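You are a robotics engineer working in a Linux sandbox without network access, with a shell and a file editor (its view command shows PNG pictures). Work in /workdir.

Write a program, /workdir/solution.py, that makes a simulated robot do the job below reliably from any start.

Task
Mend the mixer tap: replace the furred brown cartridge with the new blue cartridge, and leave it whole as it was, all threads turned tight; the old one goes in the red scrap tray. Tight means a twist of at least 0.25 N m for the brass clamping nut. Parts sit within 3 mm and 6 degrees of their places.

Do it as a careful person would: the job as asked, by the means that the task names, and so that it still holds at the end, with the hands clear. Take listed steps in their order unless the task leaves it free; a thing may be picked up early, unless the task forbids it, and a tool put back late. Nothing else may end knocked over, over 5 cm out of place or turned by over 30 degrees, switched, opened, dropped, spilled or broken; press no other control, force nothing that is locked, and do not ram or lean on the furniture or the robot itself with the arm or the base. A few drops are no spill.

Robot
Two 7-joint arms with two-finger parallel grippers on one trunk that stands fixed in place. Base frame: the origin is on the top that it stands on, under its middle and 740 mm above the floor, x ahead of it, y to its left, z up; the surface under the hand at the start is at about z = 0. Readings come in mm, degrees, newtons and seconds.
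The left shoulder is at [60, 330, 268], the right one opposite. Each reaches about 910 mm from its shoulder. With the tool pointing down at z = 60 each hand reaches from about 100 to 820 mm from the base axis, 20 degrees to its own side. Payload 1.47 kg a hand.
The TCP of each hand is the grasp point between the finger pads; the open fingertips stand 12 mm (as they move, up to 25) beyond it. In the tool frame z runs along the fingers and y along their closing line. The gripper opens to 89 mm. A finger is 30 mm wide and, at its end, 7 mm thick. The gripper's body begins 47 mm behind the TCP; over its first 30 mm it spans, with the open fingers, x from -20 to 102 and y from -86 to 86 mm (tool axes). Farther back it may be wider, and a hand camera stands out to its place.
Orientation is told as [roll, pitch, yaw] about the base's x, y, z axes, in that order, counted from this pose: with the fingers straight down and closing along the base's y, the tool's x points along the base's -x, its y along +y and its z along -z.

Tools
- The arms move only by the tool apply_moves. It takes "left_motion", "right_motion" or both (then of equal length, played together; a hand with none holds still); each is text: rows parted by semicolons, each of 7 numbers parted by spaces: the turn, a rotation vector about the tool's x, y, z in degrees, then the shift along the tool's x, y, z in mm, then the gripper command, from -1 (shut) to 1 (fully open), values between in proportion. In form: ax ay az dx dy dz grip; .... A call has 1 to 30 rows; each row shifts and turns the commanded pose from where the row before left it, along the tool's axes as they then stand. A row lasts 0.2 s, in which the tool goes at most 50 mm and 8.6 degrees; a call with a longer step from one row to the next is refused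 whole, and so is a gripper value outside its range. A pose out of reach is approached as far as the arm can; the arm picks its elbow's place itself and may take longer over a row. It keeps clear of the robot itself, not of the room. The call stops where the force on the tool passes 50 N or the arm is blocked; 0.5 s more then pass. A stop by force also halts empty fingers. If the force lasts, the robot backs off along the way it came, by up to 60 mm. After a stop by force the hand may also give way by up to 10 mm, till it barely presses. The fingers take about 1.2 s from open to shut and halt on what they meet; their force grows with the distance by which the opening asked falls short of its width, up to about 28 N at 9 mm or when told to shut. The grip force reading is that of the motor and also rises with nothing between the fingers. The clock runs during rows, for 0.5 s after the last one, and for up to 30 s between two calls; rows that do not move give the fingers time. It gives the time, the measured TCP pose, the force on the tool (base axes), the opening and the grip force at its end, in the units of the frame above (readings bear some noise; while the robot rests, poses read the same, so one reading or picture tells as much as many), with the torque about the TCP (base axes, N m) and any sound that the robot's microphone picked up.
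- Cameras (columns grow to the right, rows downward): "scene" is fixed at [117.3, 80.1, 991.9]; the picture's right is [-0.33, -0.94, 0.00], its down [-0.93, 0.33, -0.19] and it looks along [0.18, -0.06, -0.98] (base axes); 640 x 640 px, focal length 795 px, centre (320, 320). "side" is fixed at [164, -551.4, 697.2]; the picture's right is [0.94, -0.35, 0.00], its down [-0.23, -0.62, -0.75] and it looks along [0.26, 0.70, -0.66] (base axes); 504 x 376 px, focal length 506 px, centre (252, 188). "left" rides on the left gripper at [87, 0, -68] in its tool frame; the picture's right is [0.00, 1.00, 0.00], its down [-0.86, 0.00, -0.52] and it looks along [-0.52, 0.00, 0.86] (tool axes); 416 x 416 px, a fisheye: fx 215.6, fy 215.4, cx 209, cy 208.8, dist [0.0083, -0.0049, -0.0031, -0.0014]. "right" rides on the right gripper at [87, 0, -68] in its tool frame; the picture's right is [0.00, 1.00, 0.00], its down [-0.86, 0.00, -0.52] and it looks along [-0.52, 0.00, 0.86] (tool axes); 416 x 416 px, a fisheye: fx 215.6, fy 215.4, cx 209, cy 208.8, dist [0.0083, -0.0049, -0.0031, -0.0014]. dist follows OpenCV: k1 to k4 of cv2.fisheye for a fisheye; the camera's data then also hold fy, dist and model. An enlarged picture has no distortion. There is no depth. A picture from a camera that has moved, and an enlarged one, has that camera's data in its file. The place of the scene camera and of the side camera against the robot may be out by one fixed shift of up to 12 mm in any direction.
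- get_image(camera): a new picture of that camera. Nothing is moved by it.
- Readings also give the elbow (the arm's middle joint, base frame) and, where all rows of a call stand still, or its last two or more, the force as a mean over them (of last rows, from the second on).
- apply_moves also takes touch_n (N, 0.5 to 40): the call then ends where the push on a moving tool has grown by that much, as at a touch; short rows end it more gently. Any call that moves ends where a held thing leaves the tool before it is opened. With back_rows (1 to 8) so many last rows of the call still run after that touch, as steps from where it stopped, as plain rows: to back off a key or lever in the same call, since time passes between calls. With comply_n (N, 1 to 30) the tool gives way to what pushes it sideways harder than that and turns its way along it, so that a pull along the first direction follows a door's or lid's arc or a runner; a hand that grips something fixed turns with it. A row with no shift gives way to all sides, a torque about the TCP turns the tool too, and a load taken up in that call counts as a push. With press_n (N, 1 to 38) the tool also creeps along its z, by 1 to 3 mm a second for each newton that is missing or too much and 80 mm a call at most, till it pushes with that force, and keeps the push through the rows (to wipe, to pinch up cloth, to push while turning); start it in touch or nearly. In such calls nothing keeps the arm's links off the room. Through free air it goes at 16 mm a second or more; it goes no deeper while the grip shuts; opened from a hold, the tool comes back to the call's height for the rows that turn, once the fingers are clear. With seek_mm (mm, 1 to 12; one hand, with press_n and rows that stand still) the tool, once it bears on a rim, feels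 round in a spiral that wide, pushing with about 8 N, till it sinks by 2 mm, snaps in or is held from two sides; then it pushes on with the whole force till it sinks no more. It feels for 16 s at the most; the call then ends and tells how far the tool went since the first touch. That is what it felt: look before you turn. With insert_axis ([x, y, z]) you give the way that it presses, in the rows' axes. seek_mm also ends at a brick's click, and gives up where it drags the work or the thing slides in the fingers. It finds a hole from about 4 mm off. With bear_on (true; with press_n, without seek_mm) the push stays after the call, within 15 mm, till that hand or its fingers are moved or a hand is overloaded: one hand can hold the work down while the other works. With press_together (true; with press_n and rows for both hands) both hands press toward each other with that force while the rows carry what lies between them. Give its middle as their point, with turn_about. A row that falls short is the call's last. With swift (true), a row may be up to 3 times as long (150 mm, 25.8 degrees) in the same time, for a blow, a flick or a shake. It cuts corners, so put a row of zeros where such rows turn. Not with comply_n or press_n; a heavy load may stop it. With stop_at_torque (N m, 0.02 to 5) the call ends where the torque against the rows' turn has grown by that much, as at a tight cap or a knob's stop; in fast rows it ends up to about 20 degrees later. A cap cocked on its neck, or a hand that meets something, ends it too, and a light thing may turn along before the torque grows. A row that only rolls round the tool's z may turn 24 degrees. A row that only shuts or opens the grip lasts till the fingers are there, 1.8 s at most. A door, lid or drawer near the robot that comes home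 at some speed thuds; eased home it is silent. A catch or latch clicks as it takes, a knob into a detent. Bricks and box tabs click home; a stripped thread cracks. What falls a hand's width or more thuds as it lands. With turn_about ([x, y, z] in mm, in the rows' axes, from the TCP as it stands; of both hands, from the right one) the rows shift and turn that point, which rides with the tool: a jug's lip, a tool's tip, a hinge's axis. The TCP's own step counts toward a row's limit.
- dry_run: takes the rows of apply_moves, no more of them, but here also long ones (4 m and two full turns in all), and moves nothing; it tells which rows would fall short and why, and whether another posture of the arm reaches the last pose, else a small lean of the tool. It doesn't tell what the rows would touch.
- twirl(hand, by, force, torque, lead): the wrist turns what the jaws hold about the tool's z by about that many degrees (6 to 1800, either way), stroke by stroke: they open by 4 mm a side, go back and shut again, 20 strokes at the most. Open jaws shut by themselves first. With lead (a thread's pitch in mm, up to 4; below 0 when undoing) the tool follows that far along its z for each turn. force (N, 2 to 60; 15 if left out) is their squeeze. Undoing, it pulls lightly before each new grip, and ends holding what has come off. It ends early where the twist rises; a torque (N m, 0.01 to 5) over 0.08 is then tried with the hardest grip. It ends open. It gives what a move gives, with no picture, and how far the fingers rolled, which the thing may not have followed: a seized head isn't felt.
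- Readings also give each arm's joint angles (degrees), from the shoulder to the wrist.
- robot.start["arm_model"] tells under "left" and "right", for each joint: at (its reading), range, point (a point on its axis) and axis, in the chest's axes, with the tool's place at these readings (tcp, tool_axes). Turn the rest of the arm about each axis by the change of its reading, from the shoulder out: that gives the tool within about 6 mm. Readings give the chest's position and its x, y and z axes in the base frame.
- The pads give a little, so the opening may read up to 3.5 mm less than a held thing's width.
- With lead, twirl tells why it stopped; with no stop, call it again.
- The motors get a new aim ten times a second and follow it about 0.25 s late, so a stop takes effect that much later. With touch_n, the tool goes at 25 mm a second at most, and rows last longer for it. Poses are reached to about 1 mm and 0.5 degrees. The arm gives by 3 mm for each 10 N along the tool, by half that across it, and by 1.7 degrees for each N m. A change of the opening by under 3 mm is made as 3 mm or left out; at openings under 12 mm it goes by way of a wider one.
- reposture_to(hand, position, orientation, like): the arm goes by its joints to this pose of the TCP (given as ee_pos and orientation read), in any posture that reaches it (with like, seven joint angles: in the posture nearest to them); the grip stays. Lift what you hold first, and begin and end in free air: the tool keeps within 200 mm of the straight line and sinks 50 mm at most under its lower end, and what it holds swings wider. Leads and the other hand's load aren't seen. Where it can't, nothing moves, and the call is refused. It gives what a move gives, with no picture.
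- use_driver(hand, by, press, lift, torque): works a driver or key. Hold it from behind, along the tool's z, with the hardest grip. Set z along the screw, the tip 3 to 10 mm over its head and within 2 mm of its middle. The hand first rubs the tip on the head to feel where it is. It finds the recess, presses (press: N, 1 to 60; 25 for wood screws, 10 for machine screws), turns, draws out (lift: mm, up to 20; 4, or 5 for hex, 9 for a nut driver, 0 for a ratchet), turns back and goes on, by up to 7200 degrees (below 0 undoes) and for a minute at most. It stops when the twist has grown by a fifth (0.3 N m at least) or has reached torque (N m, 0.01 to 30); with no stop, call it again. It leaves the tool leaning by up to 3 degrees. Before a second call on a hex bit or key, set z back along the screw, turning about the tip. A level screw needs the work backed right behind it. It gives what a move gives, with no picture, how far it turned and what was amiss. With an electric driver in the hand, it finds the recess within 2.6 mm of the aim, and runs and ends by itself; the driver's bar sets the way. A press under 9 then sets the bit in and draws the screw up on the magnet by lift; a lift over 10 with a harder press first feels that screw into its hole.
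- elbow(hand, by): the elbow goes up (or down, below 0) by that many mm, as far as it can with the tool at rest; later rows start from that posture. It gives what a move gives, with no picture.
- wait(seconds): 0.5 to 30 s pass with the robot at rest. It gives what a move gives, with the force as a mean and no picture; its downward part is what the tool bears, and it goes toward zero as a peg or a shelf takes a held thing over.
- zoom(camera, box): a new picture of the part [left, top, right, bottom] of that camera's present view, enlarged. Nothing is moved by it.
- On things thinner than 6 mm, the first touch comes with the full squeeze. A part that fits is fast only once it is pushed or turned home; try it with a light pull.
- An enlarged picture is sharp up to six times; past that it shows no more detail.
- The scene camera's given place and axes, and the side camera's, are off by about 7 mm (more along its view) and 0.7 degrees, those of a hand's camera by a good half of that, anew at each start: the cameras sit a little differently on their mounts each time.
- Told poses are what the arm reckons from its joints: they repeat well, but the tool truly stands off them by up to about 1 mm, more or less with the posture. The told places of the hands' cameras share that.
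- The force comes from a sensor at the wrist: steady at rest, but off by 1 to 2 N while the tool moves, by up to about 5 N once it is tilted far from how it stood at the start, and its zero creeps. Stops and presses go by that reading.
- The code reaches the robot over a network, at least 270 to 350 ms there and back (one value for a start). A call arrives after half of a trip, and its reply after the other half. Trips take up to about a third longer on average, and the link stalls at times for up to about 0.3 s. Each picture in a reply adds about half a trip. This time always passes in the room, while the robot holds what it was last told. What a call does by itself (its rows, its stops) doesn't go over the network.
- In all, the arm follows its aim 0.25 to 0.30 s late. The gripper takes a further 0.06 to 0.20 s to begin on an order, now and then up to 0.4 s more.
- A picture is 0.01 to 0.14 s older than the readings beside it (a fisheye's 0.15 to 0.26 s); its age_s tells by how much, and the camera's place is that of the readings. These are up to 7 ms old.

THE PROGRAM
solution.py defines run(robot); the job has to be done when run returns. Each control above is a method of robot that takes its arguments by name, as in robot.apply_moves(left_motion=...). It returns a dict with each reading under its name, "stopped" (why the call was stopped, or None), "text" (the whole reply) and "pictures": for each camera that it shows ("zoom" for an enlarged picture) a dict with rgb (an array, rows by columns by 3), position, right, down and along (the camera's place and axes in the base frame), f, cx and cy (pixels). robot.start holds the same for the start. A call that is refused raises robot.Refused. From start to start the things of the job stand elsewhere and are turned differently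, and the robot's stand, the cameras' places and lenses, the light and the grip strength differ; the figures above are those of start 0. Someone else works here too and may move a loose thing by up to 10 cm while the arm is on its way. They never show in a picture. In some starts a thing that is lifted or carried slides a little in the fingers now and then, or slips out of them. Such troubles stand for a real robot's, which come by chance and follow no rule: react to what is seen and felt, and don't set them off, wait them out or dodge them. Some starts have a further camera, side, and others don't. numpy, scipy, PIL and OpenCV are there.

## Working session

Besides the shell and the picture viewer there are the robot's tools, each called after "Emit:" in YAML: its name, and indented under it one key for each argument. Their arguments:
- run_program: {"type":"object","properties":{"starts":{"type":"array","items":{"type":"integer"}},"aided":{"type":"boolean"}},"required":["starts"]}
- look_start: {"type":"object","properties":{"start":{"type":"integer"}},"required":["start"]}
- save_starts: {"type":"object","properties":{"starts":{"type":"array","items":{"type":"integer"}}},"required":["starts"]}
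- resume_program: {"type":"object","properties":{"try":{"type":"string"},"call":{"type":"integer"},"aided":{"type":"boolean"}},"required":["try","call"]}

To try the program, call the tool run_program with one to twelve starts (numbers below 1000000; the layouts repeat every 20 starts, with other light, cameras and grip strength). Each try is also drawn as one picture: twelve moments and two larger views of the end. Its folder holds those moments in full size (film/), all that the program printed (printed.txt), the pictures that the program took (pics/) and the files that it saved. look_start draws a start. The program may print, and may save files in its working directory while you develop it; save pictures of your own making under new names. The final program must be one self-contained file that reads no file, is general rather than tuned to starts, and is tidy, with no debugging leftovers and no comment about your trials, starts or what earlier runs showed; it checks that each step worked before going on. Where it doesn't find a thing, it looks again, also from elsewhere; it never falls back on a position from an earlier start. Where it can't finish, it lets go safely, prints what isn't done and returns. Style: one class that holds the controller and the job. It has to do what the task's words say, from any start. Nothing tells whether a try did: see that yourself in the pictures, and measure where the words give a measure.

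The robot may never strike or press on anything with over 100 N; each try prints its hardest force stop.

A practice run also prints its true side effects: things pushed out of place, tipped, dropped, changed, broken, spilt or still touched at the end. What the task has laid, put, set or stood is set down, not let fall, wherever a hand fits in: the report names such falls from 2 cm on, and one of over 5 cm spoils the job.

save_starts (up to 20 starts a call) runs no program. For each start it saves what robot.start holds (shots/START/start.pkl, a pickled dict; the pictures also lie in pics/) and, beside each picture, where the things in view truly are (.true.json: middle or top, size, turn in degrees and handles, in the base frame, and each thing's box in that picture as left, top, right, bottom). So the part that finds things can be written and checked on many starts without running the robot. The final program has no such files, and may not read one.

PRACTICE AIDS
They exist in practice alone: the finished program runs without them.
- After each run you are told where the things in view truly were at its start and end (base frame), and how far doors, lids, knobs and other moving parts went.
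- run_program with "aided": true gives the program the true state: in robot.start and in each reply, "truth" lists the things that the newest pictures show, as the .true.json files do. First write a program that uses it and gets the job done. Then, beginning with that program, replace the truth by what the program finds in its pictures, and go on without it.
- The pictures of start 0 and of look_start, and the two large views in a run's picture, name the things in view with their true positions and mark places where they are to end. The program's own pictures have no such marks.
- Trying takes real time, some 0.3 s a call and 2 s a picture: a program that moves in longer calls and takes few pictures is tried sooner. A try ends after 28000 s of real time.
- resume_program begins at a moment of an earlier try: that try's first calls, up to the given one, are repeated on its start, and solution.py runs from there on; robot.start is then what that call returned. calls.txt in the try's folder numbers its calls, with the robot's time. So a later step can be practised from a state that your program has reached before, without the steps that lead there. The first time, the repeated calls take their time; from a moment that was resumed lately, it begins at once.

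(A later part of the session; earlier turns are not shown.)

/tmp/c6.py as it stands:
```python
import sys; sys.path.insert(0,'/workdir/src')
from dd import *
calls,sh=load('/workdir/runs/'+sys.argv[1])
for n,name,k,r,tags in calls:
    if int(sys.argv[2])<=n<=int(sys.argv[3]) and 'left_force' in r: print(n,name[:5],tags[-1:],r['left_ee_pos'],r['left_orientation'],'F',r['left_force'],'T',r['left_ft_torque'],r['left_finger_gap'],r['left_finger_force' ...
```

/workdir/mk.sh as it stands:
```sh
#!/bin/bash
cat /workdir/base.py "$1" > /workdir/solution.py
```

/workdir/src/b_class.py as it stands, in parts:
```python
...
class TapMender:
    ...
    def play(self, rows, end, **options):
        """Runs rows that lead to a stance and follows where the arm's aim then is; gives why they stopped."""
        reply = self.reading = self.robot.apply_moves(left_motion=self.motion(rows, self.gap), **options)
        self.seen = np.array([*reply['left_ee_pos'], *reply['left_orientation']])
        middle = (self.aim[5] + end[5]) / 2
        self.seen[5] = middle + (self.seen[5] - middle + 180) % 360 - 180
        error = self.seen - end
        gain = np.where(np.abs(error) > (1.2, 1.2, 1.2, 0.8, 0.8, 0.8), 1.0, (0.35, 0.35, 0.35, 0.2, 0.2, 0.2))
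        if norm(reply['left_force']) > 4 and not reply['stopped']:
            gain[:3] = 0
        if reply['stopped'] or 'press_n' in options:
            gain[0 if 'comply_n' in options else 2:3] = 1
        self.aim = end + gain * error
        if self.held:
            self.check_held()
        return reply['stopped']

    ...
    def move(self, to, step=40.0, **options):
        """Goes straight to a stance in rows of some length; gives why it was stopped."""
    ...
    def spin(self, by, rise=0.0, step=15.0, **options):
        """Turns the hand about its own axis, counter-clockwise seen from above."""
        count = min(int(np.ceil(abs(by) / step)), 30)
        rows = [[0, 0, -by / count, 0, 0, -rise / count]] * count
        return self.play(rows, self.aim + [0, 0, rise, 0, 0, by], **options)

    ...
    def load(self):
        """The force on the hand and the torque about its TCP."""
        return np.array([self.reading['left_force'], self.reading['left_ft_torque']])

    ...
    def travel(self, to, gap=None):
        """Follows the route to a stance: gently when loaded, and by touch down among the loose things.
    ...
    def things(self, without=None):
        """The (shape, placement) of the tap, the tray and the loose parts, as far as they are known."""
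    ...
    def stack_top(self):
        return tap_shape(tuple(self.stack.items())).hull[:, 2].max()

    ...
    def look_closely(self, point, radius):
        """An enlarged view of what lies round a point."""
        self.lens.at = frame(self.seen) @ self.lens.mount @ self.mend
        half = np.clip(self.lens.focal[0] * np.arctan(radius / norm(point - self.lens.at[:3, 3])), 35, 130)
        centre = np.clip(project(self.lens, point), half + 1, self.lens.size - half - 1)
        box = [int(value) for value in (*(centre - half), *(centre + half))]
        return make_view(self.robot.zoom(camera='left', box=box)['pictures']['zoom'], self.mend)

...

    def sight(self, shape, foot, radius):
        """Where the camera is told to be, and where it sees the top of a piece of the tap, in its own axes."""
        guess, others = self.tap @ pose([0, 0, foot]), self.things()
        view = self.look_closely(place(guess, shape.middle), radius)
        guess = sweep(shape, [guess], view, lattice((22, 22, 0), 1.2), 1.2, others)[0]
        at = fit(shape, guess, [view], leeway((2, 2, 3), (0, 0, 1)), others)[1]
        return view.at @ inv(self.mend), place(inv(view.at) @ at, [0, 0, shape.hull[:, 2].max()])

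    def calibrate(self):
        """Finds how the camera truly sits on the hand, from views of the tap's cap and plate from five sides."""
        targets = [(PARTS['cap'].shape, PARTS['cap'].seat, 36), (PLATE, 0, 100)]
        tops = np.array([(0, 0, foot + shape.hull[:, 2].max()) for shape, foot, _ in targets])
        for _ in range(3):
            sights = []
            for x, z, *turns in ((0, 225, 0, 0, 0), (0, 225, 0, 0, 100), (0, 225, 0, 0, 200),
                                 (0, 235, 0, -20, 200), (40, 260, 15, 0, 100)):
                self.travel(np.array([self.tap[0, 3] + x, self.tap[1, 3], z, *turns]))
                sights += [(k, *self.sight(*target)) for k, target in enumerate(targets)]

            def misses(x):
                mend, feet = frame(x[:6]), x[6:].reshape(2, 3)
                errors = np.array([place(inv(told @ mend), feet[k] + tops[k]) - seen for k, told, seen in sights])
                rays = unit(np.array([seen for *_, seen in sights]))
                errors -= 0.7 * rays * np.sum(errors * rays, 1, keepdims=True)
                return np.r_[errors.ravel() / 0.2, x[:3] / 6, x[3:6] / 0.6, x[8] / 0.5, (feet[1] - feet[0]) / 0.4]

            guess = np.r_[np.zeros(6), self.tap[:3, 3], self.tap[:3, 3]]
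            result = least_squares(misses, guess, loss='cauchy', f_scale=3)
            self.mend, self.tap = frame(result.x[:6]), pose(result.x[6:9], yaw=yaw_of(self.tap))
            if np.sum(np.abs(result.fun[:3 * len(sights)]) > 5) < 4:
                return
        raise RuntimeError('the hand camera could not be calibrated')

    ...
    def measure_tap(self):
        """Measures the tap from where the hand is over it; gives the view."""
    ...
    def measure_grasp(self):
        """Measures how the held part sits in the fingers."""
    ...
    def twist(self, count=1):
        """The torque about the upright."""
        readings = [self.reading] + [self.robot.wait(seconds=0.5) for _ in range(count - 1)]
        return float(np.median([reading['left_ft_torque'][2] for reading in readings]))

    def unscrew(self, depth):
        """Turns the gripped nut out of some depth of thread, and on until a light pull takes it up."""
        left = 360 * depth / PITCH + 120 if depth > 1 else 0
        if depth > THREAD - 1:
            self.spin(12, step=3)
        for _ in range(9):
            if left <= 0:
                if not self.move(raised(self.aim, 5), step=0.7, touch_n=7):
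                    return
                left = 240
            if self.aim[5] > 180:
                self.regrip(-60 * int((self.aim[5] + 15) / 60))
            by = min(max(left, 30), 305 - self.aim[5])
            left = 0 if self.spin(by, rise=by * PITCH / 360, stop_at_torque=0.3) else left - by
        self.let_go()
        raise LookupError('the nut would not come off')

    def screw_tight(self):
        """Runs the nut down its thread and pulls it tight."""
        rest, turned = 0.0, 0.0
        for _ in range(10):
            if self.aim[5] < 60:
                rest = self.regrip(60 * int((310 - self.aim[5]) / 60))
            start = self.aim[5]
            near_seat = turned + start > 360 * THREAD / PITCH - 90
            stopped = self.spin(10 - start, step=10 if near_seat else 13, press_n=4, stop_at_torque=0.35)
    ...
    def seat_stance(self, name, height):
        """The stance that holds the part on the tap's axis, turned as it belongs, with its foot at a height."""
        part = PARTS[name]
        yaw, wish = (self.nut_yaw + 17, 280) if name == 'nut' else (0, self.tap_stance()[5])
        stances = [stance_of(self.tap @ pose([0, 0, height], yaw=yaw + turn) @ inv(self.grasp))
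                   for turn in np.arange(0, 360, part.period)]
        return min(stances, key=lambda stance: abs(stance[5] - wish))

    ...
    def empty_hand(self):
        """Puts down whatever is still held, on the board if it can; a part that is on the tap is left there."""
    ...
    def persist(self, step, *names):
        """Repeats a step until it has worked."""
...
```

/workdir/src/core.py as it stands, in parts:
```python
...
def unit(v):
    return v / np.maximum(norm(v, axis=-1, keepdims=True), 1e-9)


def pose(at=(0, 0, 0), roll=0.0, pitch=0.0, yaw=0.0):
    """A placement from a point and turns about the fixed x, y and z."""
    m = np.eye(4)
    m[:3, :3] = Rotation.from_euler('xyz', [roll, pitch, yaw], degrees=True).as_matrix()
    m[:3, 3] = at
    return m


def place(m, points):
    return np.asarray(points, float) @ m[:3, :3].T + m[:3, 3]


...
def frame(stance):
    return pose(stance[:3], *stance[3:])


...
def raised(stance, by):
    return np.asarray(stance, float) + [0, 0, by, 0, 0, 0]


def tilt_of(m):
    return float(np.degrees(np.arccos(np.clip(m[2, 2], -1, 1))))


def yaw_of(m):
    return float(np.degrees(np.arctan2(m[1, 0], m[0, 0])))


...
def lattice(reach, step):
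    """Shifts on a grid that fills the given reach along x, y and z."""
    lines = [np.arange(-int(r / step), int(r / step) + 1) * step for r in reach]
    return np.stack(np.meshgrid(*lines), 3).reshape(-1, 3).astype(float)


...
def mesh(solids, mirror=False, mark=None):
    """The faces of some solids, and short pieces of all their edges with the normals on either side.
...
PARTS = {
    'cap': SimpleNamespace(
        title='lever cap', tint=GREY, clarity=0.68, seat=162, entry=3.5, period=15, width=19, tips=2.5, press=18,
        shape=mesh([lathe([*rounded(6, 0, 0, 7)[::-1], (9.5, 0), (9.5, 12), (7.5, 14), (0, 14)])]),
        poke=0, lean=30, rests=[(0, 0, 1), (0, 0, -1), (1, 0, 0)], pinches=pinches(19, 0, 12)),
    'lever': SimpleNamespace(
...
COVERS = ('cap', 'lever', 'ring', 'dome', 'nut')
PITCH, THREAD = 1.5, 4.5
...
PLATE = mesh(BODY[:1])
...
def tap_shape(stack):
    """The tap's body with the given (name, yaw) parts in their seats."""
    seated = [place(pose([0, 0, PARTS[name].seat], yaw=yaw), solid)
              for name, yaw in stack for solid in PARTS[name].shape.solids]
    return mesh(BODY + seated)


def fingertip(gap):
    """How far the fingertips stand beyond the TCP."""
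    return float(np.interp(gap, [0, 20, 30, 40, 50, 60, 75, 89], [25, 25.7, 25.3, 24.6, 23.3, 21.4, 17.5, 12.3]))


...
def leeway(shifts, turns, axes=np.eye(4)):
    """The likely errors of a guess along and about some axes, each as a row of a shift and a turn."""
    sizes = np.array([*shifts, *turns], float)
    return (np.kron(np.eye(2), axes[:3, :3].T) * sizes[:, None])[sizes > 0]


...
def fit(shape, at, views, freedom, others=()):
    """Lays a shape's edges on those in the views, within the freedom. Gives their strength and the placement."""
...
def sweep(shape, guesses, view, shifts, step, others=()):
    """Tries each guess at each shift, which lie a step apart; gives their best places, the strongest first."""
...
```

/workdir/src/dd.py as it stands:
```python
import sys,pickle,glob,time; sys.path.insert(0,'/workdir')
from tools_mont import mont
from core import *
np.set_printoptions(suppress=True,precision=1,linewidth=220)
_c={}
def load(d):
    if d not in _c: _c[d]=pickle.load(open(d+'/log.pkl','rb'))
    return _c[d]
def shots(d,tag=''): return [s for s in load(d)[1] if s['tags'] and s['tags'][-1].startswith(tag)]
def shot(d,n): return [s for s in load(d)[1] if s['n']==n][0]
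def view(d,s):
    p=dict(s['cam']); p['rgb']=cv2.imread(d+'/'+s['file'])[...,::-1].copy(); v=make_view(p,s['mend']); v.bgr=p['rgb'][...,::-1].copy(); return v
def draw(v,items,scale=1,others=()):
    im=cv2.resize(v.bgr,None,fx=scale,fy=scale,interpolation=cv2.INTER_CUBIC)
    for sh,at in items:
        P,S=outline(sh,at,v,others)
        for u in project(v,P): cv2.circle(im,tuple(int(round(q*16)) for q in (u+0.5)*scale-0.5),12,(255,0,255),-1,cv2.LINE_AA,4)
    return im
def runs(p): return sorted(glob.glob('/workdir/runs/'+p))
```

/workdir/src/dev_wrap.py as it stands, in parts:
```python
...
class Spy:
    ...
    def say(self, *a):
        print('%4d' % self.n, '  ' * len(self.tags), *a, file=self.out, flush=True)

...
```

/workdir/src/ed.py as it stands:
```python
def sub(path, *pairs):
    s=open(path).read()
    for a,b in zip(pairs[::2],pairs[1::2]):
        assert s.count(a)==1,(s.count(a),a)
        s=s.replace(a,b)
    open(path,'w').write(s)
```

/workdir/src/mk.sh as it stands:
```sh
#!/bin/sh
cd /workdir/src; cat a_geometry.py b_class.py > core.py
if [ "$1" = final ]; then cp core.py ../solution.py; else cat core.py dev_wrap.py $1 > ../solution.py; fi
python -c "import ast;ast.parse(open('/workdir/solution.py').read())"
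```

```bash
cd /workdir; for s in 20 22 39; do echo == $s; grep -n -A3 'enter new' runs/023_start$s/log.txt | grep -v '  \. ' | cut -c1-200; grep -A40 'enter new' runs/023_start$s/log.txt | grep -v '  \. ' | grep -A1 measure_grasp | tail -2| cut -c1-200; n=$(grep 'enter new' runs/023_start$s/log.txt | head -1 | awk '{print $1}'); python /tmp/c6.py 023_start$s $((n+6)) $((n+36)) | cut -c1-150 | sed "s/apply \['enter-new'\]//"; done
```

```text
== 20
90: 198      enter new t 328.1
91- 201        measure_grasp new True w 0.78 rel [  1.4  -1.  -68.3] tilt 0.9 yaw -180 at [302.6 135.2 171.3] tilt 1 | ERR [ 0.6  0.2 -0.7] yaw 1 truetilt 1 age 0 (0.4s)
92- 202        measure_tap new w 0.73 [303.4 134.6  -0.4] yaw 179.8 | true [281.0, 135.0, 52.0] -90.0 (0.3s)
 254        measure_grasp nut True w 0.66 rel [ -0.    0.4 -30.3] tilt 0.1 yaw 180 at [302.6 134.7 205.7] tilt 0 | ERR [-0.4 -0.3 -0.3] yaw -1 truetilt 0 age 0 (0.3s)
 255        measure_tap nut w 0.54 [304.3 135.5  -0.4] yaw -179.9 | true [281.0, 135.0, 52.0] -90.0 (0.2s)
204  [302.1, 135.4, 167.5] [0.9, 0.5, -0.6] F [0.0, -0.3, -0.1] T [0.05, 0.01, -0.01] 20.8 28.0  []
205  [302.4, 135.0, 161.3] [0.9, 0.5, -0.6] F [-0.2, 0.0, 0.4] T [0.05, -0.01, -0.01] 20.8 28.3 , as far along as the tool got []
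206  [303.4, 134.6, 160.9] [1.0, 0.3, -0.6] F [0.4, 0.8, 6.2] T [0.17, -0.01, -0.02] 20.8 28.4  []
207  [302.6, 134.1, 161.4] [0.9, 0.5, -0.6] F [0.1, -0.3, 1.3] T [0.09, -0.05, -0.01] 20.8 27.3  []
208  [302.6, 134.2, 161.4] [0.9, 0.5, -0.6] F [-0.3, -0.2, 0.8] T [0.09, 0.01, -0.02] 20.8 27.6 , as far along as the tool got []
209  [303.1, 134.0, 161.2] [0.8, 0.4, -0.6] F [0.1, 1.7, 8.5] T [0.14, 0.07, -0.02] 20.8 28.1  []
210  [303.0, 134.3, 161.3] [0.7, 0.4, -0.6] F [0.2, -1.0, 2.4] T [0.01, -0.05, 0.0] 20.8 27.4  []
211  [302.9, 134.5, 161.3] [0.9, 0.5, -0.6] F [-0.2, -0.4, 0.7] T [0.1, 0.04, -0.01] 20.8 27.6 , as far along as the tool got []
212  [303.5, 134.3, 161.0] [0.7, 0.5, -0.6] F [-0.2, -0.2, 6.2] T [0.04, 0.11, -0.02] 20.8 27.5  []
213  [303.7, 134.2, 161.1] [0.9, 0.5, -0.6] F [-0.2, -0.1, 2.9] T [0.06, 0.08, -0.02] 20.8 27.8  []
214  [303.7, 134.3, 161.0] [0.9, 0.5, -0.6] F [0.0, -0.1, 0.6] T [0.05, 0.02, -0.01] 20.8 27.9 , as far along as the tool got []
215  [304.4, 134.3, 160.8] [0.7, 0.4, -0.6] F [-0.2, -0.2, 6.2] T [0.01, 0.06, -0.01] 20.8 27.8  []
216  [303.4, 135.6, 161.0] [0.7, 0.4, -0.6] F [0.3, -1.0, 1.0] T [0.1, 0.0, -0.01] 20.8 27.9  []
217  [303.4, 135.5, 161.0] [0.7, 0.4, -0.6] F [0.1, -0.8, 0.6] T [0.12, -0.01, -0.01] 20.8 27.9 , as far along as the tool got []
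218  [304.3, 135.0, 160.7] [0.9, 0.9, -0.7] F [-0.2, -1.1, 6.0] T [0.13, 0.04, -0.01] 20.8 28.2  []
219  [303.6, 134.8, 160.6] [1.0, 1.0, -0.6] F [0.3, -0.5, 1.0] T [0.09, -0.05, -0.02] 20.8 27.9  []
220  [303.6, 134.9, 160.6] [1.0, 1.1, -0.6] F [-0.3, -0.5, 0.6] T [0.11, 0.02, 0.0] 20.8 27.8 , as far along as the tool got []
221  [304.5, 134.7, 160.7] [0.9, 1.0, -0.7] F [-0.8, -0.3, 6.5] T [0.11, 0.12, -0.02] 20.8 27.7  []
222  [304.4, 135.0, 160.8] [1.0, 1.1, -0.6] F [-0.2, -0.4, 0.8] T [0.12, -0.03, -0.02] 20.8 27.8  []
223  [304.8, 134.6, 160.7] [1.0, 1.1, -0.6] F [-0.4, -0.6, 0.8] T [0.12, -0.02, 0.0] 20.8 27.2 , as far along as the tool got []
224  [304.9, 134.7, 160.6] [0.9, 1.0, -0.7] F [-0.5, -0.7, 6.3] T [0.11, 0.06, -0.01] 20.8 27.7  []
225  [304.9, 134.7, 160.4] [1.0, 1.1, -0.6] F [-0.5, -0.4, 2.9] T [0.13, 0.03, -0.02] 20.8 28.3  []
226  [304.7, 135.2, 182.2] [1.0, 1.0, -0.6] F [-0.4, -0.6, -0.5] T [0.09, -0.07, -0.02] 20.8 27.7  []
227  [302.3, 134.5, 201.4] [0.9, 0.9, -0.6] F [-0.2, -0.6, -0.4] T [0.1, -0.03, -0.02] 20.8 28.5  []
230  [301.4, 135.6, 175.4] [0.2, -3.7, -0.2] F [0.2, -0.1, -0.3] T [0.0, 0.04, -0.01] 20.8 27.7  []
231  [301.3, 135.2, 167.1] [0.2, -3.6, -0.2] F [0.3, -0.3, -0.3] T [0.03, 0.03, -0.01] 20.8 26.9  []
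232  [301.7, 135.1, 141.3] [0.1, -4.0, -0.2] F [0.5, -0.5, 1.1] T [0.01, -0.01, 0.0] 20.8 27.6 , as far along as the tool got []
233 apply ['put_on-new'] [302.1, 134.8, 141.2] [0.2, -3.7, -0.2] F [0.3, 0.8, 4.7] T [0.08, -0.04, 0.01] 20.8 28.0  []
234 apply ['put_on-new'] [302.1, 134.8, 141.2] [0.1, -3.7, -0.2] F [0.1, -0.1, 0.0] T [0.01, 0.02, -0.01] 36.5 0.1  []
== 22
90: 197      enter new t 321.9
91- 200        measure_grasp new True w 0.74 rel [  0.7   0.1 -68.2] tilt 0.5 yaw -180 at [301.6 186.6 171.7] tilt 0 | ERR [-0.4  0.6 -0.3] yaw 1 truetilt 0 age 0 (0.4s)
92- 201        measure_tap new w 0.72 [303.6 185.9  -0.1] yaw -180.0 | true [281.0, 185.0, 52.0] -90.0 (0.2s)
 252        measure_grasp nut True w 0.66 rel [ -0.5  -0.3 -29.2] tilt 0.1 yaw 180 at [303.3 187.  207.4] tilt 0 | ERR [-0.7  1.   0.4] yaw -0 truetilt 0 age 0 (0.3s)
 253        measure_tap nut w 0.55 [304.1 186.4  -0.1] yaw -179.8 | true [281.0, 185.0, 52.0] -90.0 (0.3s)
203  [302.8, 185.4, 167.0] [0.1, 0.1, -0.2] F [-0.1, -0.4, -0.5] T [0.06, -0.01, -0.01] 20.9 28.0  []
204  [302.5, 184.8, 161.8] [0.1, 0.2, -0.3] F [-0.7, -0.3, 0.5] T [-0.01, -0.05, 0.0] 20.9 28.2 , as far along as the tool got []
205  [303.9, 184.9, 161.5] [0.0, 0.2, -0.2] F [-1.0, 1.0, 6.2] T [0.05, 0.03, -0.01] 20.9 27.4  []
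206  [302.8, 186.1, 161.8] [0.0, 0.0, -0.3] F [0.7, -1.1, 0.9] T [0.01, -0.07, -0.02] 20.9 27.9  []
207  [303.0, 186.2, 161.7] [0.2, 0.6, -0.3] F [-0.5, 0.2, 0.4] T [0.04, -0.03, 0.0] 20.9 27.6 , as far along as the tool got []
208  [303.8, 185.8, 161.3] [0.3, 0.5, -0.2] F [-1.0, 0.4, 6.2] T [0.15, 0.02, 0.0] 20.9 27.3  []
209  [302.5, 185.6, 161.5] [0.3, 0.4, -0.3] F [0.5, 0.8, 0.8] T [0.08, -0.11, 0.01] 20.9 27.4  []
210  [302.6, 185.7, 161.5] [0.2, 0.5, -0.3] F [-0.1, 0.0, 0.5] T [0.06, -0.04, 0.0] 20.9 28.0 , as far along as the tool got []
211  [303.0, 185.6, 161.4] [0.2, 0.5, -0.2] F [-0.5, 0.7, 6.8] T [0.13, 0.05, 0.0] 20.9 28.3  []
212  [303.0, 185.6, 161.4] [0.2, 0.5, -0.3] F [0.0, -0.4, 0.6] T [0.07, -0.02, 0.0] 20.9 27.9  []
213  [303.3, 185.6, 161.4] [0.2, 0.5, -0.3] F [-0.1, -0.1, 0.6] T [0.06, 0.0, 0.0] 20.9 27.9 , as far along as the tool got []
214  [303.9, 184.9, 161.4] [0.4, 0.5, -0.2] F [-0.5, 0.1, 6.3] T [-0.01, 0.07, -0.01] 20.9 28.1  []
215  [303.4, 185.2, 161.5] [0.4, 0.7, -0.1] F [1.3, -0.3, 2.4] T [0.03, -0.1, 0.0] 20.9 27.5  []
216  [303.2, 185.6, 161.3] [0.5, 0.9, -0.2] F [0.2, -0.2, 0.5] T [0.05, -0.05, 0.01] 20.9 28.0 , as far along as the tool got []
217  [303.8, 185.2, 161.4] [0.5, 0.8, -0.1] F [-0.4, 0.7, 6.7] T [0.14, 0.03, -0.01] 20.9 27.1  []
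218  [303.5, 185.3, 161.5] [0.5, 0.8, -0.2] F [-0.2, -0.3, 0.3] T [0.06, -0.04, 0.0] 20.9 27.6  []
219  [303.8, 185.2, 161.4] [0.5, 0.9, -0.2] F [-0.6, 0.1, 0.8] T [0.05, -0.02, -0.01] 20.9 27.7 , as far along as the tool got []
220  [304.0, 185.1, 161.3] [0.5, 0.8, -0.1] F [-0.4, 0.5, 6.5] T [0.14, 0.04, -0.01] 20.9 28.0  []
221  [304.1, 185.1, 161.4] [0.5, 0.8, -0.2] F [-0.4, -0.3, 0.6] T [0.05, -0.05, -0.01] 20.9 27.3  []
222  [304.2, 185.0, 161.4] [0.5, 0.8, -0.2] F [-0.5, -0.2, 0.7] T [0.08, -0.04, 0.0] 20.9 28.5 , as far along as the tool got []
223  [304.6, 185.2, 161.1] [0.4, 0.8, -0.2] F [-0.5, 0.9, 6.6] T [0.1, 0.02, -0.02] 20.9 27.9  []
224  [304.2, 185.2, 161.4] [0.5, 0.8, -0.2] F [0.2, -0.4, 0.4] T [0.05, -0.07, -0.01] 20.9 28.1  []
225  [304.3, 185.3, 181.6] [0.6, 0.9, -0.7] F [-0.1, -0.1, -0.8] T [0.03, -0.02, -0.01] 20.9 27.5  []
226  [303.4, 185.8, 201.9] [0.5, 0.8, -0.3] F [-0.3, -0.4, -0.7] T [0.05, -0.04, 0.0] 20.9 27.4  []
229  [301.8, 185.3, 176.0] [0.0, -3.0, -0.2] F [-0.1, -0.2, -0.6] T [0.03, -0.01, 0.0] 20.9 27.7  []
230  [302.5, 186.0, 166.8] [0.1, -3.0, -0.3] F [-0.2, -0.2, 0.0] T [0.04, -0.02, 0.0] 20.9 27.7  []
231  [302.7, 185.5, 141.9] [0.0, -3.1, -0.3] F [0.5, -0.4, 0.7] T [0.03, -0.07, 0.0] 20.9 27.6 , as far along as the tool got []
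232 apply ['put_on-new'] [302.7, 185.4, 141.9] [0.0, -3.1, -0.2] F [0.6, 0.2, 4.7] T [0.04, 0.0, 0.0] 20.9 27.9  []
233 apply ['put_on-new'] [302.7, 185.4, 141.9] [0.0, -3.1, -0.2] F [-0.1, -0.3, -0.1] T [0.04, -0.02, 0.0] 36.3 0.1  []
== 39
106: 248      enter new t 435.1
107- 251        measure_grasp new True w 0.74 rel [  0.9  -0.4 -68.2] tilt 1.5 yaw -178 at [304.3 133.3 173.3] tilt 2 | ERR [ 2.3  0.3 -1.7] yaw -0 truetilt 0 age 0 (0.4s)
108- 252        measure_tap new w 0.74 [304.4 134.4  -0.2] yaw 179.9 | true [281.0, 135.0, 52.0] -90.0 (0.2s)
 311        measure_grasp nut True w 0.63 rel [  0.4   0.5 -30.5] tilt 0.3 yaw 180 at [304.8 133.5 206.6] tilt 0 | ERR [-0.2 -0.5 -0.4] yaw -1 truetilt 0 age 0 (0.3s)
 312        measure_tap nut w 0.54 [305.  135.   -0.2] yaw 179.8 | true [282.0, 135.0, 52.0] -90.0 (0.3s)
254  [301.6, 135.6, 167.3] [0.1, -1.2, -1.7] F [0.2, -0.6, -0.5] T [0.09, 0.03, 0.01] 20.9 28.3  []
255  [301.3, 135.0, 161.3] [0.1, -1.2, -1.7] F [-0.2, -0.4, 0.7] T [0.11, 0.03, 0.01] 20.9 28.2 , as far along as the tool got []
256  [302.4, 134.3, 161.0] [-0.1, -1.3, -1.7] F [0.1, 0.0, 5.7] T [0.1, 0.13, 0.0] 20.9 27.7  []
257  [302.3, 135.1, 161.0] [0.2, -1.2, -1.7] F [0.6, -0.6, 0.9] T [0.09, 0.06, 0.01] 20.9 27.9  []
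258  [302.5, 134.8, 160.9] [0.2, -1.2, -1.7] F [0.0, -0.7, 0.7] T [0.12, 0.01, 0.01] 20.9 28.3 , as far along as the tool got []
259  [303.5, 134.6, 160.7] [0.0, -1.2, -1.7] F [0.1, -0.1, 5.8] T [0.06, 0.11, 0.01] 20.9 28.0  []
260  [303.1, 135.8, 160.9] [0.2, -0.9, -1.6] F [0.8, -1.1, 0.8] T [0.1, 0.06, 0.02] 20.9 28.0  []
261  [303.2, 135.6, 160.8] [0.3, -0.9, -1.7] F [0.0, -0.4, 0.8] T [0.11, 0.05, 0.02] 20.9 27.7 , as far along as the tool got []
262  [303.7, 135.3, 160.4] [0.2, -0.9, -1.7] F [-0.3, -0.2, 5.9] T [0.18, 0.05, 0.01] 20.9 28.4  []
263  [302.0, 136.4, 160.7] [0.3, -0.9, -1.7] F [0.6, -0.6, 0.8] T [0.09, 0.0, 0.0] 20.9 28.0  []
264  [302.0, 136.3, 160.7] [0.3, -0.8, -1.7] F [0.0, -0.6, 0.5] T [0.13, 0.06, 0.01] 20.9 27.3 , as far along as the tool got []
265  [302.9, 135.4, 160.6] [0.2, -1.0, -1.7] F [-0.3, -0.2, 5.9] T [0.13, 0.05, 0.0] 20.9 28.1  []
266  [301.7, 135.4, 160.7] [0.2, -0.8, -1.7] F [-0.3, -0.3, 0.5] T [0.06, 0.0, 0.01] 20.9 27.9  []
267  [302.1, 135.2, 160.7] [0.3, -0.9, -1.7] F [-0.1, -0.2, 0.5] T [0.08, 0.02, 0.01] 20.9 27.6 , as far along as the tool got []
268  [302.9, 134.6, 160.6] [0.4, -0.8, -1.7] F [0.4, -0.8, 5.6] T [0.02, 0.11, 0.01] 20.9 27.8  []
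269  [303.2, 135.1, 160.6] [0.2, -0.8, -1.7] F [0.1, -1.6, 2.7] T [0.04, 0.05, 0.02] 20.9 27.8  []
270  [303.1, 135.1, 160.5] [0.5, -0.7, -1.7] F [0.5, -0.7, 0.4] T [0.11, 0.01, 0.01] 20.9 28.0 , as far along as the tool got []
271  [303.7, 134.9, 160.5] [0.4, -0.7, -1.7] F [-0.8, 0.5, 6.2] T [0.17, 0.13, 0.0] 20.9 27.7  []
272  [303.8, 135.5, 160.4] [0.6, -0.7, -1.7] F [0.3, -1.9, 2.5] T [0.02, 0.03, 0.01] 20.9 28.0  []
273  [303.7, 135.5, 160.5] [0.8, -0.7, -1.7] F [0.2, -0.6, 0.7] T [0.05, 0.01, 0.01] 20.9 27.8 , as far along as the tool got []
274  [304.2, 135.1, 160.3] [0.7, -0.6, -1.7] F [-0.7, 0.5, 6.1] T [0.11, 0.11, 0.0] 20.9 27.7  []
275  [304.2, 135.5, 160.4] [0.6, -0.7, -1.7] F [0.2, -1.9, 2.5] T [-0.01, 0.08, 0.02] 20.9 28.3  []
276  [303.5, 136.8, 181.5] [0.8, -0.7, -1.7] F [0.2, -0.2, -0.2] T [0.02, 0.02, 0.01] 20.9 27.8  []
277  [301.7, 135.2, 201.9] [0.3, -0.8, -1.7] F [0.3, -0.6, -0.4] T [0.08, 0.04, 0.02] 20.9 27.6  []
280  [300.9, 134.8, 175.3] [0.3, -3.8, -1.6] F [0.1, -0.4, 0.1] T [0.05, 0.01, 0.01] 20.9 27.5  []
281  [301.3, 134.4, 166.5] [0.3, -3.8, -1.6] F [0.0, -0.2, -0.2] T [0.03, 0.01, 0.02] 20.9 28.2  []
282  [301.1, 134.3, 160.8] [0.3, -3.8, -1.6] F [0.0, -0.5, 0.7] T [0.09, 0.04, 0.02] 20.9 27.9 , as far along as the tool got []
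283  [301.8, 134.0, 160.8] [0.0, -4.2, -1.7] F [0.4, 0.5, 5.8] T [0.05, 0.12, 0.01] 20.9 27.6  []
284  [301.6, 134.6, 160.9] [0.0, -4.2, -1.7] F [0.4, -0.2, 1.0] T [0.04, 0.04, 0.02] 20.9 28.1  []
```

```bash
cd /workdir/src; python - <<'E'
from ed import sub
sub('b_class.py',
'''    def sight(self, shape, foot, radius):
        """Where the camera is told to be, and where it sees the top of a piece of the tap, in its own axes."""
        guess, others = self.tap @ pose([0, 0, foot]), self.things()
        view = self.look_closely(place(guess, shape.middle), radius)
        guess = sweep(shape, [guess], view, lattice((22, 22, 0), 1.2), 1.2, others)[0]
        at = fit(shape, guess, [view], leeway((2, 2, 3), (0, 0, 1)), others)[1]
''','''    def sight(self, shape, foot, radius, in_front):
        """Where the camera is told to be, and where it sees the top of a piece of the tap, in its own axes."""
        at = self.tap @ pose([0, 0, foot])
        view = self.look_closely(place(at, shape.middle), radius)
        at = sweep(shape, [at], view, lattice((22, 22, 0), 1.2), 1.2, [(other, at) for other in in_front])[0]
        at = fit(shape, at, [view], leeway((2, 2, 3), (0, 0, 1)), [(other, at) for other in in_front])[1]
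''',
'''        """Finds how the camera truly sits on the hand, from views of the tap's cap and plate from five sides."""
        targets = [(PARTS['cap'].shape, PARTS['cap'].seat, 36), (PLATE, 0, 100)]
        tops = np.array([(0, 0, foot + shape.hull[:, 2].max()) for shape, foot, _ in targets])
        for _ in range(3):
''','''        """Finds how the camera truly sits on the hand, from views of the tap's cap and plate from five sides.

        The round of views is made again until it bears out the one before."""
        column = mesh(tap_shape(tuple(self.stack.items())).solids[1:])
        targets = [(PARTS['cap'].shape, PARTS['cap'].seat, 36, []), (PLATE, 0, 100, [column])]
        tops = np.array([(0, 0, foot + shape.hull[:, 2].max()) for shape, foot, *_ in targets])
        for again in range(5):
''',
'''            self.mend, self.tap = frame(result.x[:6]), pose(result.x[6:9], yaw=yaw_of(self.tap))
            if np.sum(np.abs(result.fun[:3 * len(sights)]) > 5) < 4:
                return
''','''            change = norm(place(frame(result.x[:6]) - self.mend, [0, 0, 130]))
            self.mend, self.tap = frame(result.x[:6]), pose(result.x[6:9], yaw=yaw_of(self.tap))
            if change < 0.7 * again and np.sum(np.abs(result.fun[:3 * len(sights)]) > 5) < 4:
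                return
''',
'''        left = 360 * depth / PITCH + 120 if depth > 1 else 0
        if depth > THREAD - 1:
            self.spin(12, step=3)
        for _ in range(9):
            if left <= 0:
                if not self.move(raised(self.aim, 5), step=0.7, touch_n=7):
                    return
                left = 240
            if self.aim[5] > 180:
''','''        left = 0
        for again in range(9):
            if left <= 0:
                if not self.move(raised(self.aim, 5), step=0.7, touch_n=7):
                    return
                left = 240 if again else 360 * max(depth, 0) / PITCH + 120
            if not again:
                self.spin(12, step=3)
            if abs(self.twist()) > 0.7:
                break
            if self.aim[5] > 180:
''',
'''            gain[0 if 'comply_n' in options else 2:3] = 1
''','''            gain[0 if 'comply_n' in options else 2:3] = 1
        if 'seek_mm' in options:
            gain[:] = 1
''')
E
cat > m_test4.py <<'E'


def trial(job, name, mode, offset):
    part, top = PARTS[name], job.stack_top()
    job.travel(job.seat_stance(name, top + 40))
    measured = job.measure_grasp()
    off = place(job.grasp, [0, 0, part.tips]) - [0, 0, -fingertip(part.width)]
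    if not measured or tilt_of(job.grasp) > 12 or norm(off) > 9:
        raise LookupError('sits badly')
    before = job.grasp.copy()
    job.measure_tap()
    shift = np.r_[offset, 0, 0, 0, 0]
    for height in (top + 14, top + 5):
        job.move(job.seat_stance(name, height) + shift, step=12)
    seated = job.seat_stance(name, part.seat) + shift
    t = job.reading['t']; ok = False
    for again in range(8):
        unloaded = job.load()
        job.move(np.array([*job.aim[:2], seated[2] - 4, *seated[3:]]), step=3, touch_n=4)
        rim = job.aim[2]
        if rim < seated[2] + part.entry:
            ok = True; break
        if mode == 'seek':
            if again > 2: break
            job.play([[0] * 6] * 5, job.aim, press_n=8, seek_mm=5)
            job.move(raised(job.aim, 2), step=3)
            continue
        job.play([[0] * 6] * 5, job.aim, press_n=7, comply_n=2)
        if job.aim[2] > rim - 2.5:
            force, torque = job.load() - unloaded
            x, y, _ = 1000 * torque - np.cross(frame(job.seen)[:3, :3] @ job.grasp[:3, 3], force)
            hop = (0.8 if name in COVERS else -0.8) * unit(np.array([-y, x]))
            job.move(raised(job.aim, 6), step=3)
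            job.move(job.aim + [*hop, 0, 0, 0, 0], step=3)
    t = job.reading['t'] - t; moved = job.aim[:2] - seated[:2]
    job.move(raised(job.aim, 22), step=2)
    job.travel(job.seat_stance(name, top + 40)); job.measure_grasp()
    job.robot.say('==', name, mode, 'offset', offset, 'ok', ok, 'steps', again, 'time %.0f' % t, 'moved', moved, 'swivel %.1f' % tilt_of(inv(before) @ job.grasp), 'slide', (job.grasp - before)[:3, 3])


def MAIN(job):
    job.persist(job.prepare); job.persist(job.find, 'new')
    for name in COVERS: job.persist(job.take_off, name)
    job.persist(job.scrap, 'old')
    rng = np.random.default_rng(int(abs(job.robot.start['left_ee_pos'][0] * 10)))
    for name in ('new', *COVERS[::-1]):
        for k in range(3 if name in ('new', 'nut') else 2):
            a = rng.uniform(0, 2 * np.pi); offset = 2.3 * np.array([np.cos(a), np.sin(a)])
            for mode in ('hop', 'seek'):
                try:
                    if not job.held: job.persist(job.fetch, name)
                    trial(job, name, mode, offset)
                except LookupError as e:
                    job.robot.say('==', name, mode, 'trouble', e); job.empty_hand()
        job.persist(job.put_on, name)
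E
./mk.sh m_test4.py
```

```text
(no output)
```

Emit:
run_program:
  starts: [103,20,22,39]
  aided: true

```text
start 103: the program ran to its end; ended at 2145 s after 1201 calls; force stops 0; side effects: none; picture: runs/031_start103/film.png
truly, at the start (base frame, mm): new blue cartridge middle [245.0, -106.0, 49.0], turned 60.0 degrees; yellow limit ring middle [255.0, 85.0, 129.0], turned -90.0 degrees; chrome dome cover middle [255.0, 85.0, 102.0], turned -90.0 degrees; chrome tap lever middle [226.0, 85.0, 152.0], turned -90.0 degrees; black lever cap middle [255.0, 85.0, 169.0], turned -90.0 degrees; red scrap tray top [121.0, -68.0, 11.0], turned 75.0 degrees; tap leaflet middle [549.0, 64.0, 133.0], turned -92.0 degrees; tap body middle [231.0, 85.0, 52.0], turned -90.0 degrees; tap service board middle [290.0, 85.0, 5.0], turned -90.0 degrees; red scrap tray middle [119.0, -68.0, 22.0], turned 75.0 degrees; orange towel middle [292.0, -369.0, 23.0], its own corners [[268.0, -413.0, 3.0], [401.0, -485.0, 11.0], [405.0, -419.0, 25.0], [155.0, -358.0, 3.0]], 26% lying open; teal work t-shirt middle [311.0, 544.0, 46.0], its own corners (two of the hem, then the upper outer ends) [[354.0, 642.0, 2.0], [335.0, 610.0, 1.0], [271.0, 641.0, 31.0], [285.0, 640.0, 4.0]], the middle of its top edge [289.0, 485.0, 79.0], 12% lying open
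truly, at the end (base frame, mm): new blue cartridge middle [255.0, 86.0, 113.0], turned -90.0 degrees; yellow limit ring middle [256.0, 86.0, 129.0], turned -127.0 degrees; chrome dome cover middle [256.0, 86.0, 102.0], turned -89.0 degrees; chrome tap lever middle [228.0, 85.0, 152.0], turned -89.0 degrees; black lever cap middle [256.0, 86.0, 169.0], turned 134.0 degrees; furred brown cartridge middle [108.0, -66.0, 49.0], turned -78.0 degrees; red scrap tray top [117.0, -68.0, 10.0], turned 77.0 degrees; tap body middle [233.0, 86.0, 52.0], turned -89.0 degrees; tap service board middle [290.0, 85.0, 5.0], turned -90.0 degrees; red scrap tray middle [116.0, -68.0, 21.0], turned 77.0 degrees; tap leaflet middle [549.0, 64.0, 133.0], turned -92.0 degrees; orange towel middle [292.0, -369.0, 23.0], its own corners [[268.0, -413.0, 3.0], [401.0, -485.0, 11.0], [405.0, -419.0, 25.0], [155.0, -358.0, 3.0]], 26% lying open
Trying again: the limit ring slipped out of the fingers.
Trying again: the lever cap slipped out of the fingers.
Trying again: the lever cap slipped out of the fingers.

start 20: the program ran to its end; ended at 1792 s after 1031 calls; force stops 0; side effects: none; picture: runs/031_start20/film.png
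truly, at the start (base frame, mm): new blue cartridge middle [232.0, -4.0, 49.0], turned 58.0 degrees; yellow limit ring middle [305.0, 135.0, 129.0], turned -90.0 degrees; chrome dome cover middle [305.0, 135.0, 102.0], turned -90.0 degrees; chrome tap lever middle [276.0, 135.0, 152.0], turned -90.0 degrees; black lever cap middle [305.0, 135.0, 169.0], turned -90.0 degrees; red scrap tray top [231.0, -95.0, 14.0], turned 168.0 degrees; tap body middle [281.0, 135.0, 52.0], turned -90.0 degrees; tap service board middle [340.0, 135.0, 5.0], turned -90.0 degrees; tap leaflet middle [605.0, 80.0, 133.0], turned -87.0 degrees; red scrap tray middle [231.0, -95.0, 25.0], turned 168.0 degrees; orange towel middle [342.0, -319.0, 23.0], its own corners [[318.0, -363.0, 3.0], [451.0, -435.0, 11.0], [455.0, -369.0, 25.0], [205.0, -308.0, 3.0]], 26% lying open; teal work t-shirt middle [361.0, 594.0, 46.0], its own corners (two of the hem, then the upper outer ends) [[404.0, 692.0, 2.0], [385.0, 660.0, 1.0], [321.0, 691.0, 31.0], [335.0, 690.0, 4.0]], the middle of its top edge [339.0, 535.0, 79.0], 12% lying open
truly, at the end (base frame, mm): new blue cartridge middle [305.0, 135.0, 113.0], turned -87.0 degrees; yellow limit ring middle [306.0, 136.0, 129.0], turned -88.0 degrees; brass clamping nut middle [306.0, 136.0, 100.0], turned 164.0 degrees; chrome dome cover middle [306.0, 136.0, 102.0], turned -87.0 degrees; chrome tap lever middle [278.0, 135.0, 152.0], turned -89.0 degrees; black lever cap middle [306.0, 136.0, 169.0], turned -81.0 degrees; furred brown cartridge middle [231.0, -95.0, 53.0], turned -75.0 degrees; red scrap tray top [231.0, -95.0, 14.0], turned 168.0 degrees; tap body middle [283.0, 135.0, 52.0], turned -89.0 degrees; tap service board middle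 [340.0, 135.0, 5.0], turned -90.0 degrees; red scrap tray middle [231.0, -95.0, 25.0], turned 168.0 degrees; tap leaflet middle [605.0, 80.0, 133.0], turned -87.0 degrees; orange towel middle [342.0, -319.0, 23.0], its own corners [[318.0, -363.0, 3.0], [451.0, -435.0, 11.0], [455.0, -369.0, 25.0], [205.0, -308.0, 3.0]], 26% lying open

start 22: the program ran to its end; ended at 1859 s after 1081 calls; force stops 0; side effects: none; picture: runs/031_start22/film.png
truly, at the start (base frame, mm): new blue cartridge middle [308.0, 26.0, 49.0], turned 30.0 degrees; yellow limit ring middle [305.0, 185.0, 129.0], turned -90.0 degrees; chrome dome cover middle [305.0, 185.0, 102.0], turned -90.0 degrees; chrome tap lever middle [276.0, 185.0, 152.0], turned -90.0 degrees; black lever cap middle [305.0, 185.0, 169.0], turned -90.0 degrees; red scrap tray top [181.0, -19.0, 12.0], turned -62.0 degrees; tap leaflet middle [598.0, 186.0, 133.0], turned -90.0 degrees; tap body middle [281.0, 185.0, 52.0], turned -90.0 degrees; tap service board middle [340.0, 185.0, 5.0], turned -90.0 degrees; teal work t-shirt middle [361.0, 644.0, 46.0], its own corners (two of the hem, then the upper outer ends) [[404.0, 742.0, 2.0], [385.0, 710.0, 1.0], [321.0, 740.0, 31.0], [336.0, 740.0, 4.0]], the middle of its top edge [339.0, 585.0, 79.0], 12% lying open; red scrap tray middle [179.0, -19.0, 23.0], turned -62.0 degrees; orange towel middle [342.0, -270.0, 23.0], its own corners [[318.0, -314.0, 3.0], [451.0, -385.0, 11.0], [455.0, -319.0, 25.0], [205.0, -258.0, 3.0]], 26% lying open
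truly, at the end (base frame, mm): new blue cartridge middle [305.0, 186.0, 113.0], turned -90.0 degrees; yellow limit ring middle [307.0, 186.0, 129.0], turned -92.0 degrees; brass clamping nut middle [306.0, 186.0, 100.0], turned -138.0 degrees; chrome dome cover middle [306.0, 186.0, 102.0], turned -79.0 degrees; chrome tap lever middle [278.0, 185.0, 152.0], turned -89.0 degrees; black lever cap middle [306.0, 186.0, 169.0], turned -79.0 degrees; furred brown cartridge middle [168.0, -18.0, 50.0], turned -85.0 degrees; red scrap tray top [177.0, -19.0, 11.0], turned -64.0 degrees; tap body middle [283.0, 186.0, 52.0], turned -89.0 degrees; tap service board middle [340.0, 185.0, 5.0], turned -90.0 degrees; tap leaflet middle [598.0, 186.0, 133.0], turned -90.0 degrees; red scrap tray middle [175.0, -19.0, 22.0], turned -64.0 degrees; orange towel middle [342.0, -270.0, 23.0], its own corners [[318.0, -314.0, 3.0], [451.0, -385.0, 11.0], [455.0, -319.0, 25.0], [205.0, -258.0, 3.0]], 26% lying open
Trying again: the fingers missed the dome cover.

start 39: the program ran to its end; ended at 2137 s after 1160 calls; force stops 0; side effects: none; picture: runs/031_start39/film.png
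truly, at the start (base frame, mm): new blue cartridge middle [132.0, 31.0, 16.0], turned 90.0 degrees; yellow limit ring middle [305.0, 135.0, 129.0], turned -90.0 degrees; chrome dome cover middle [305.0, 135.0, 102.0], turned -90.0 degrees; chrome tap lever middle [276.0, 135.0, 152.0], turned -90.0 degrees; black lever cap middle [305.0, 135.0, 169.0], turned -90.0 degrees; red scrap tray top [326.0, -91.0, 14.0], turned -105.0 degrees; red scrap tray middle [326.0, -91.0, 25.0], turned -105.0 degrees; tap body middle [281.0, 135.0, 52.0], turned -90.0 degrees; tap leaflet middle [608.0, 218.0, 133.0], turned -93.0 degrees; tap service board middle [340.0, 135.0, 5.0], turned -90.0 degrees; teal work t-shirt middle [361.0, 594.0, 46.0], its own corners (two of the hem, then the upper outer ends) [[404.0, 692.0, 2.0], [385.0, 660.0, 1.0], [321.0, 690.0, 31.0], [336.0, 690.0, 4.0]], the middle of its top edge [339.0, 535.0, 79.0], 12% lying open; orange towel middle [342.0, -320.0, 23.0], its own corners [[318.0, -364.0, 3.0], [451.0, -435.0, 11.0], [455.0, -369.0, 25.0], [205.0, -308.0, 3.0]], 26% lying open
truly, at the end (base frame, mm): new blue cartridge middle [304.0, 135.0, 113.0], turned -87.0 degrees; yellow limit ring middle [305.0, 135.0, 129.0], turned -92.0 degrees; chrome dome cover middle [305.0, 135.0, 102.0], turned -89.0 degrees; chrome tap lever middle [277.0, 134.0, 152.0], turned -88.0 degrees; black lever cap middle [305.0, 135.0, 169.0], turned -84.0 degrees; furred brown cartridge middle [326.0, -91.0, 53.0], turned -75.0 degrees; red scrap tray top [326.0, -91.0, 14.0], turned -105.0 degrees; tap body middle [282.0, 135.0, 52.0], turned -90.0 degrees; tap service board middle [340.0, 135.0, 5.0], turned -90.0 degrees; red scrap tray middle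 [326.0, -91.0, 25.0], turned -105.0 degrees; tap leaflet middle [608.0, 218.0, 133.0], turned -93.0 degrees; orange towel middle [342.0, -320.0, 23.0], its own corners [[318.0, -364.0, 3.0], [451.0, -435.0, 11.0], [455.0, -369.0, 25.0], [205.0, -308.0, 3.0]], 26% lying open
Trying again: the fingers missed the clamping nut.
```

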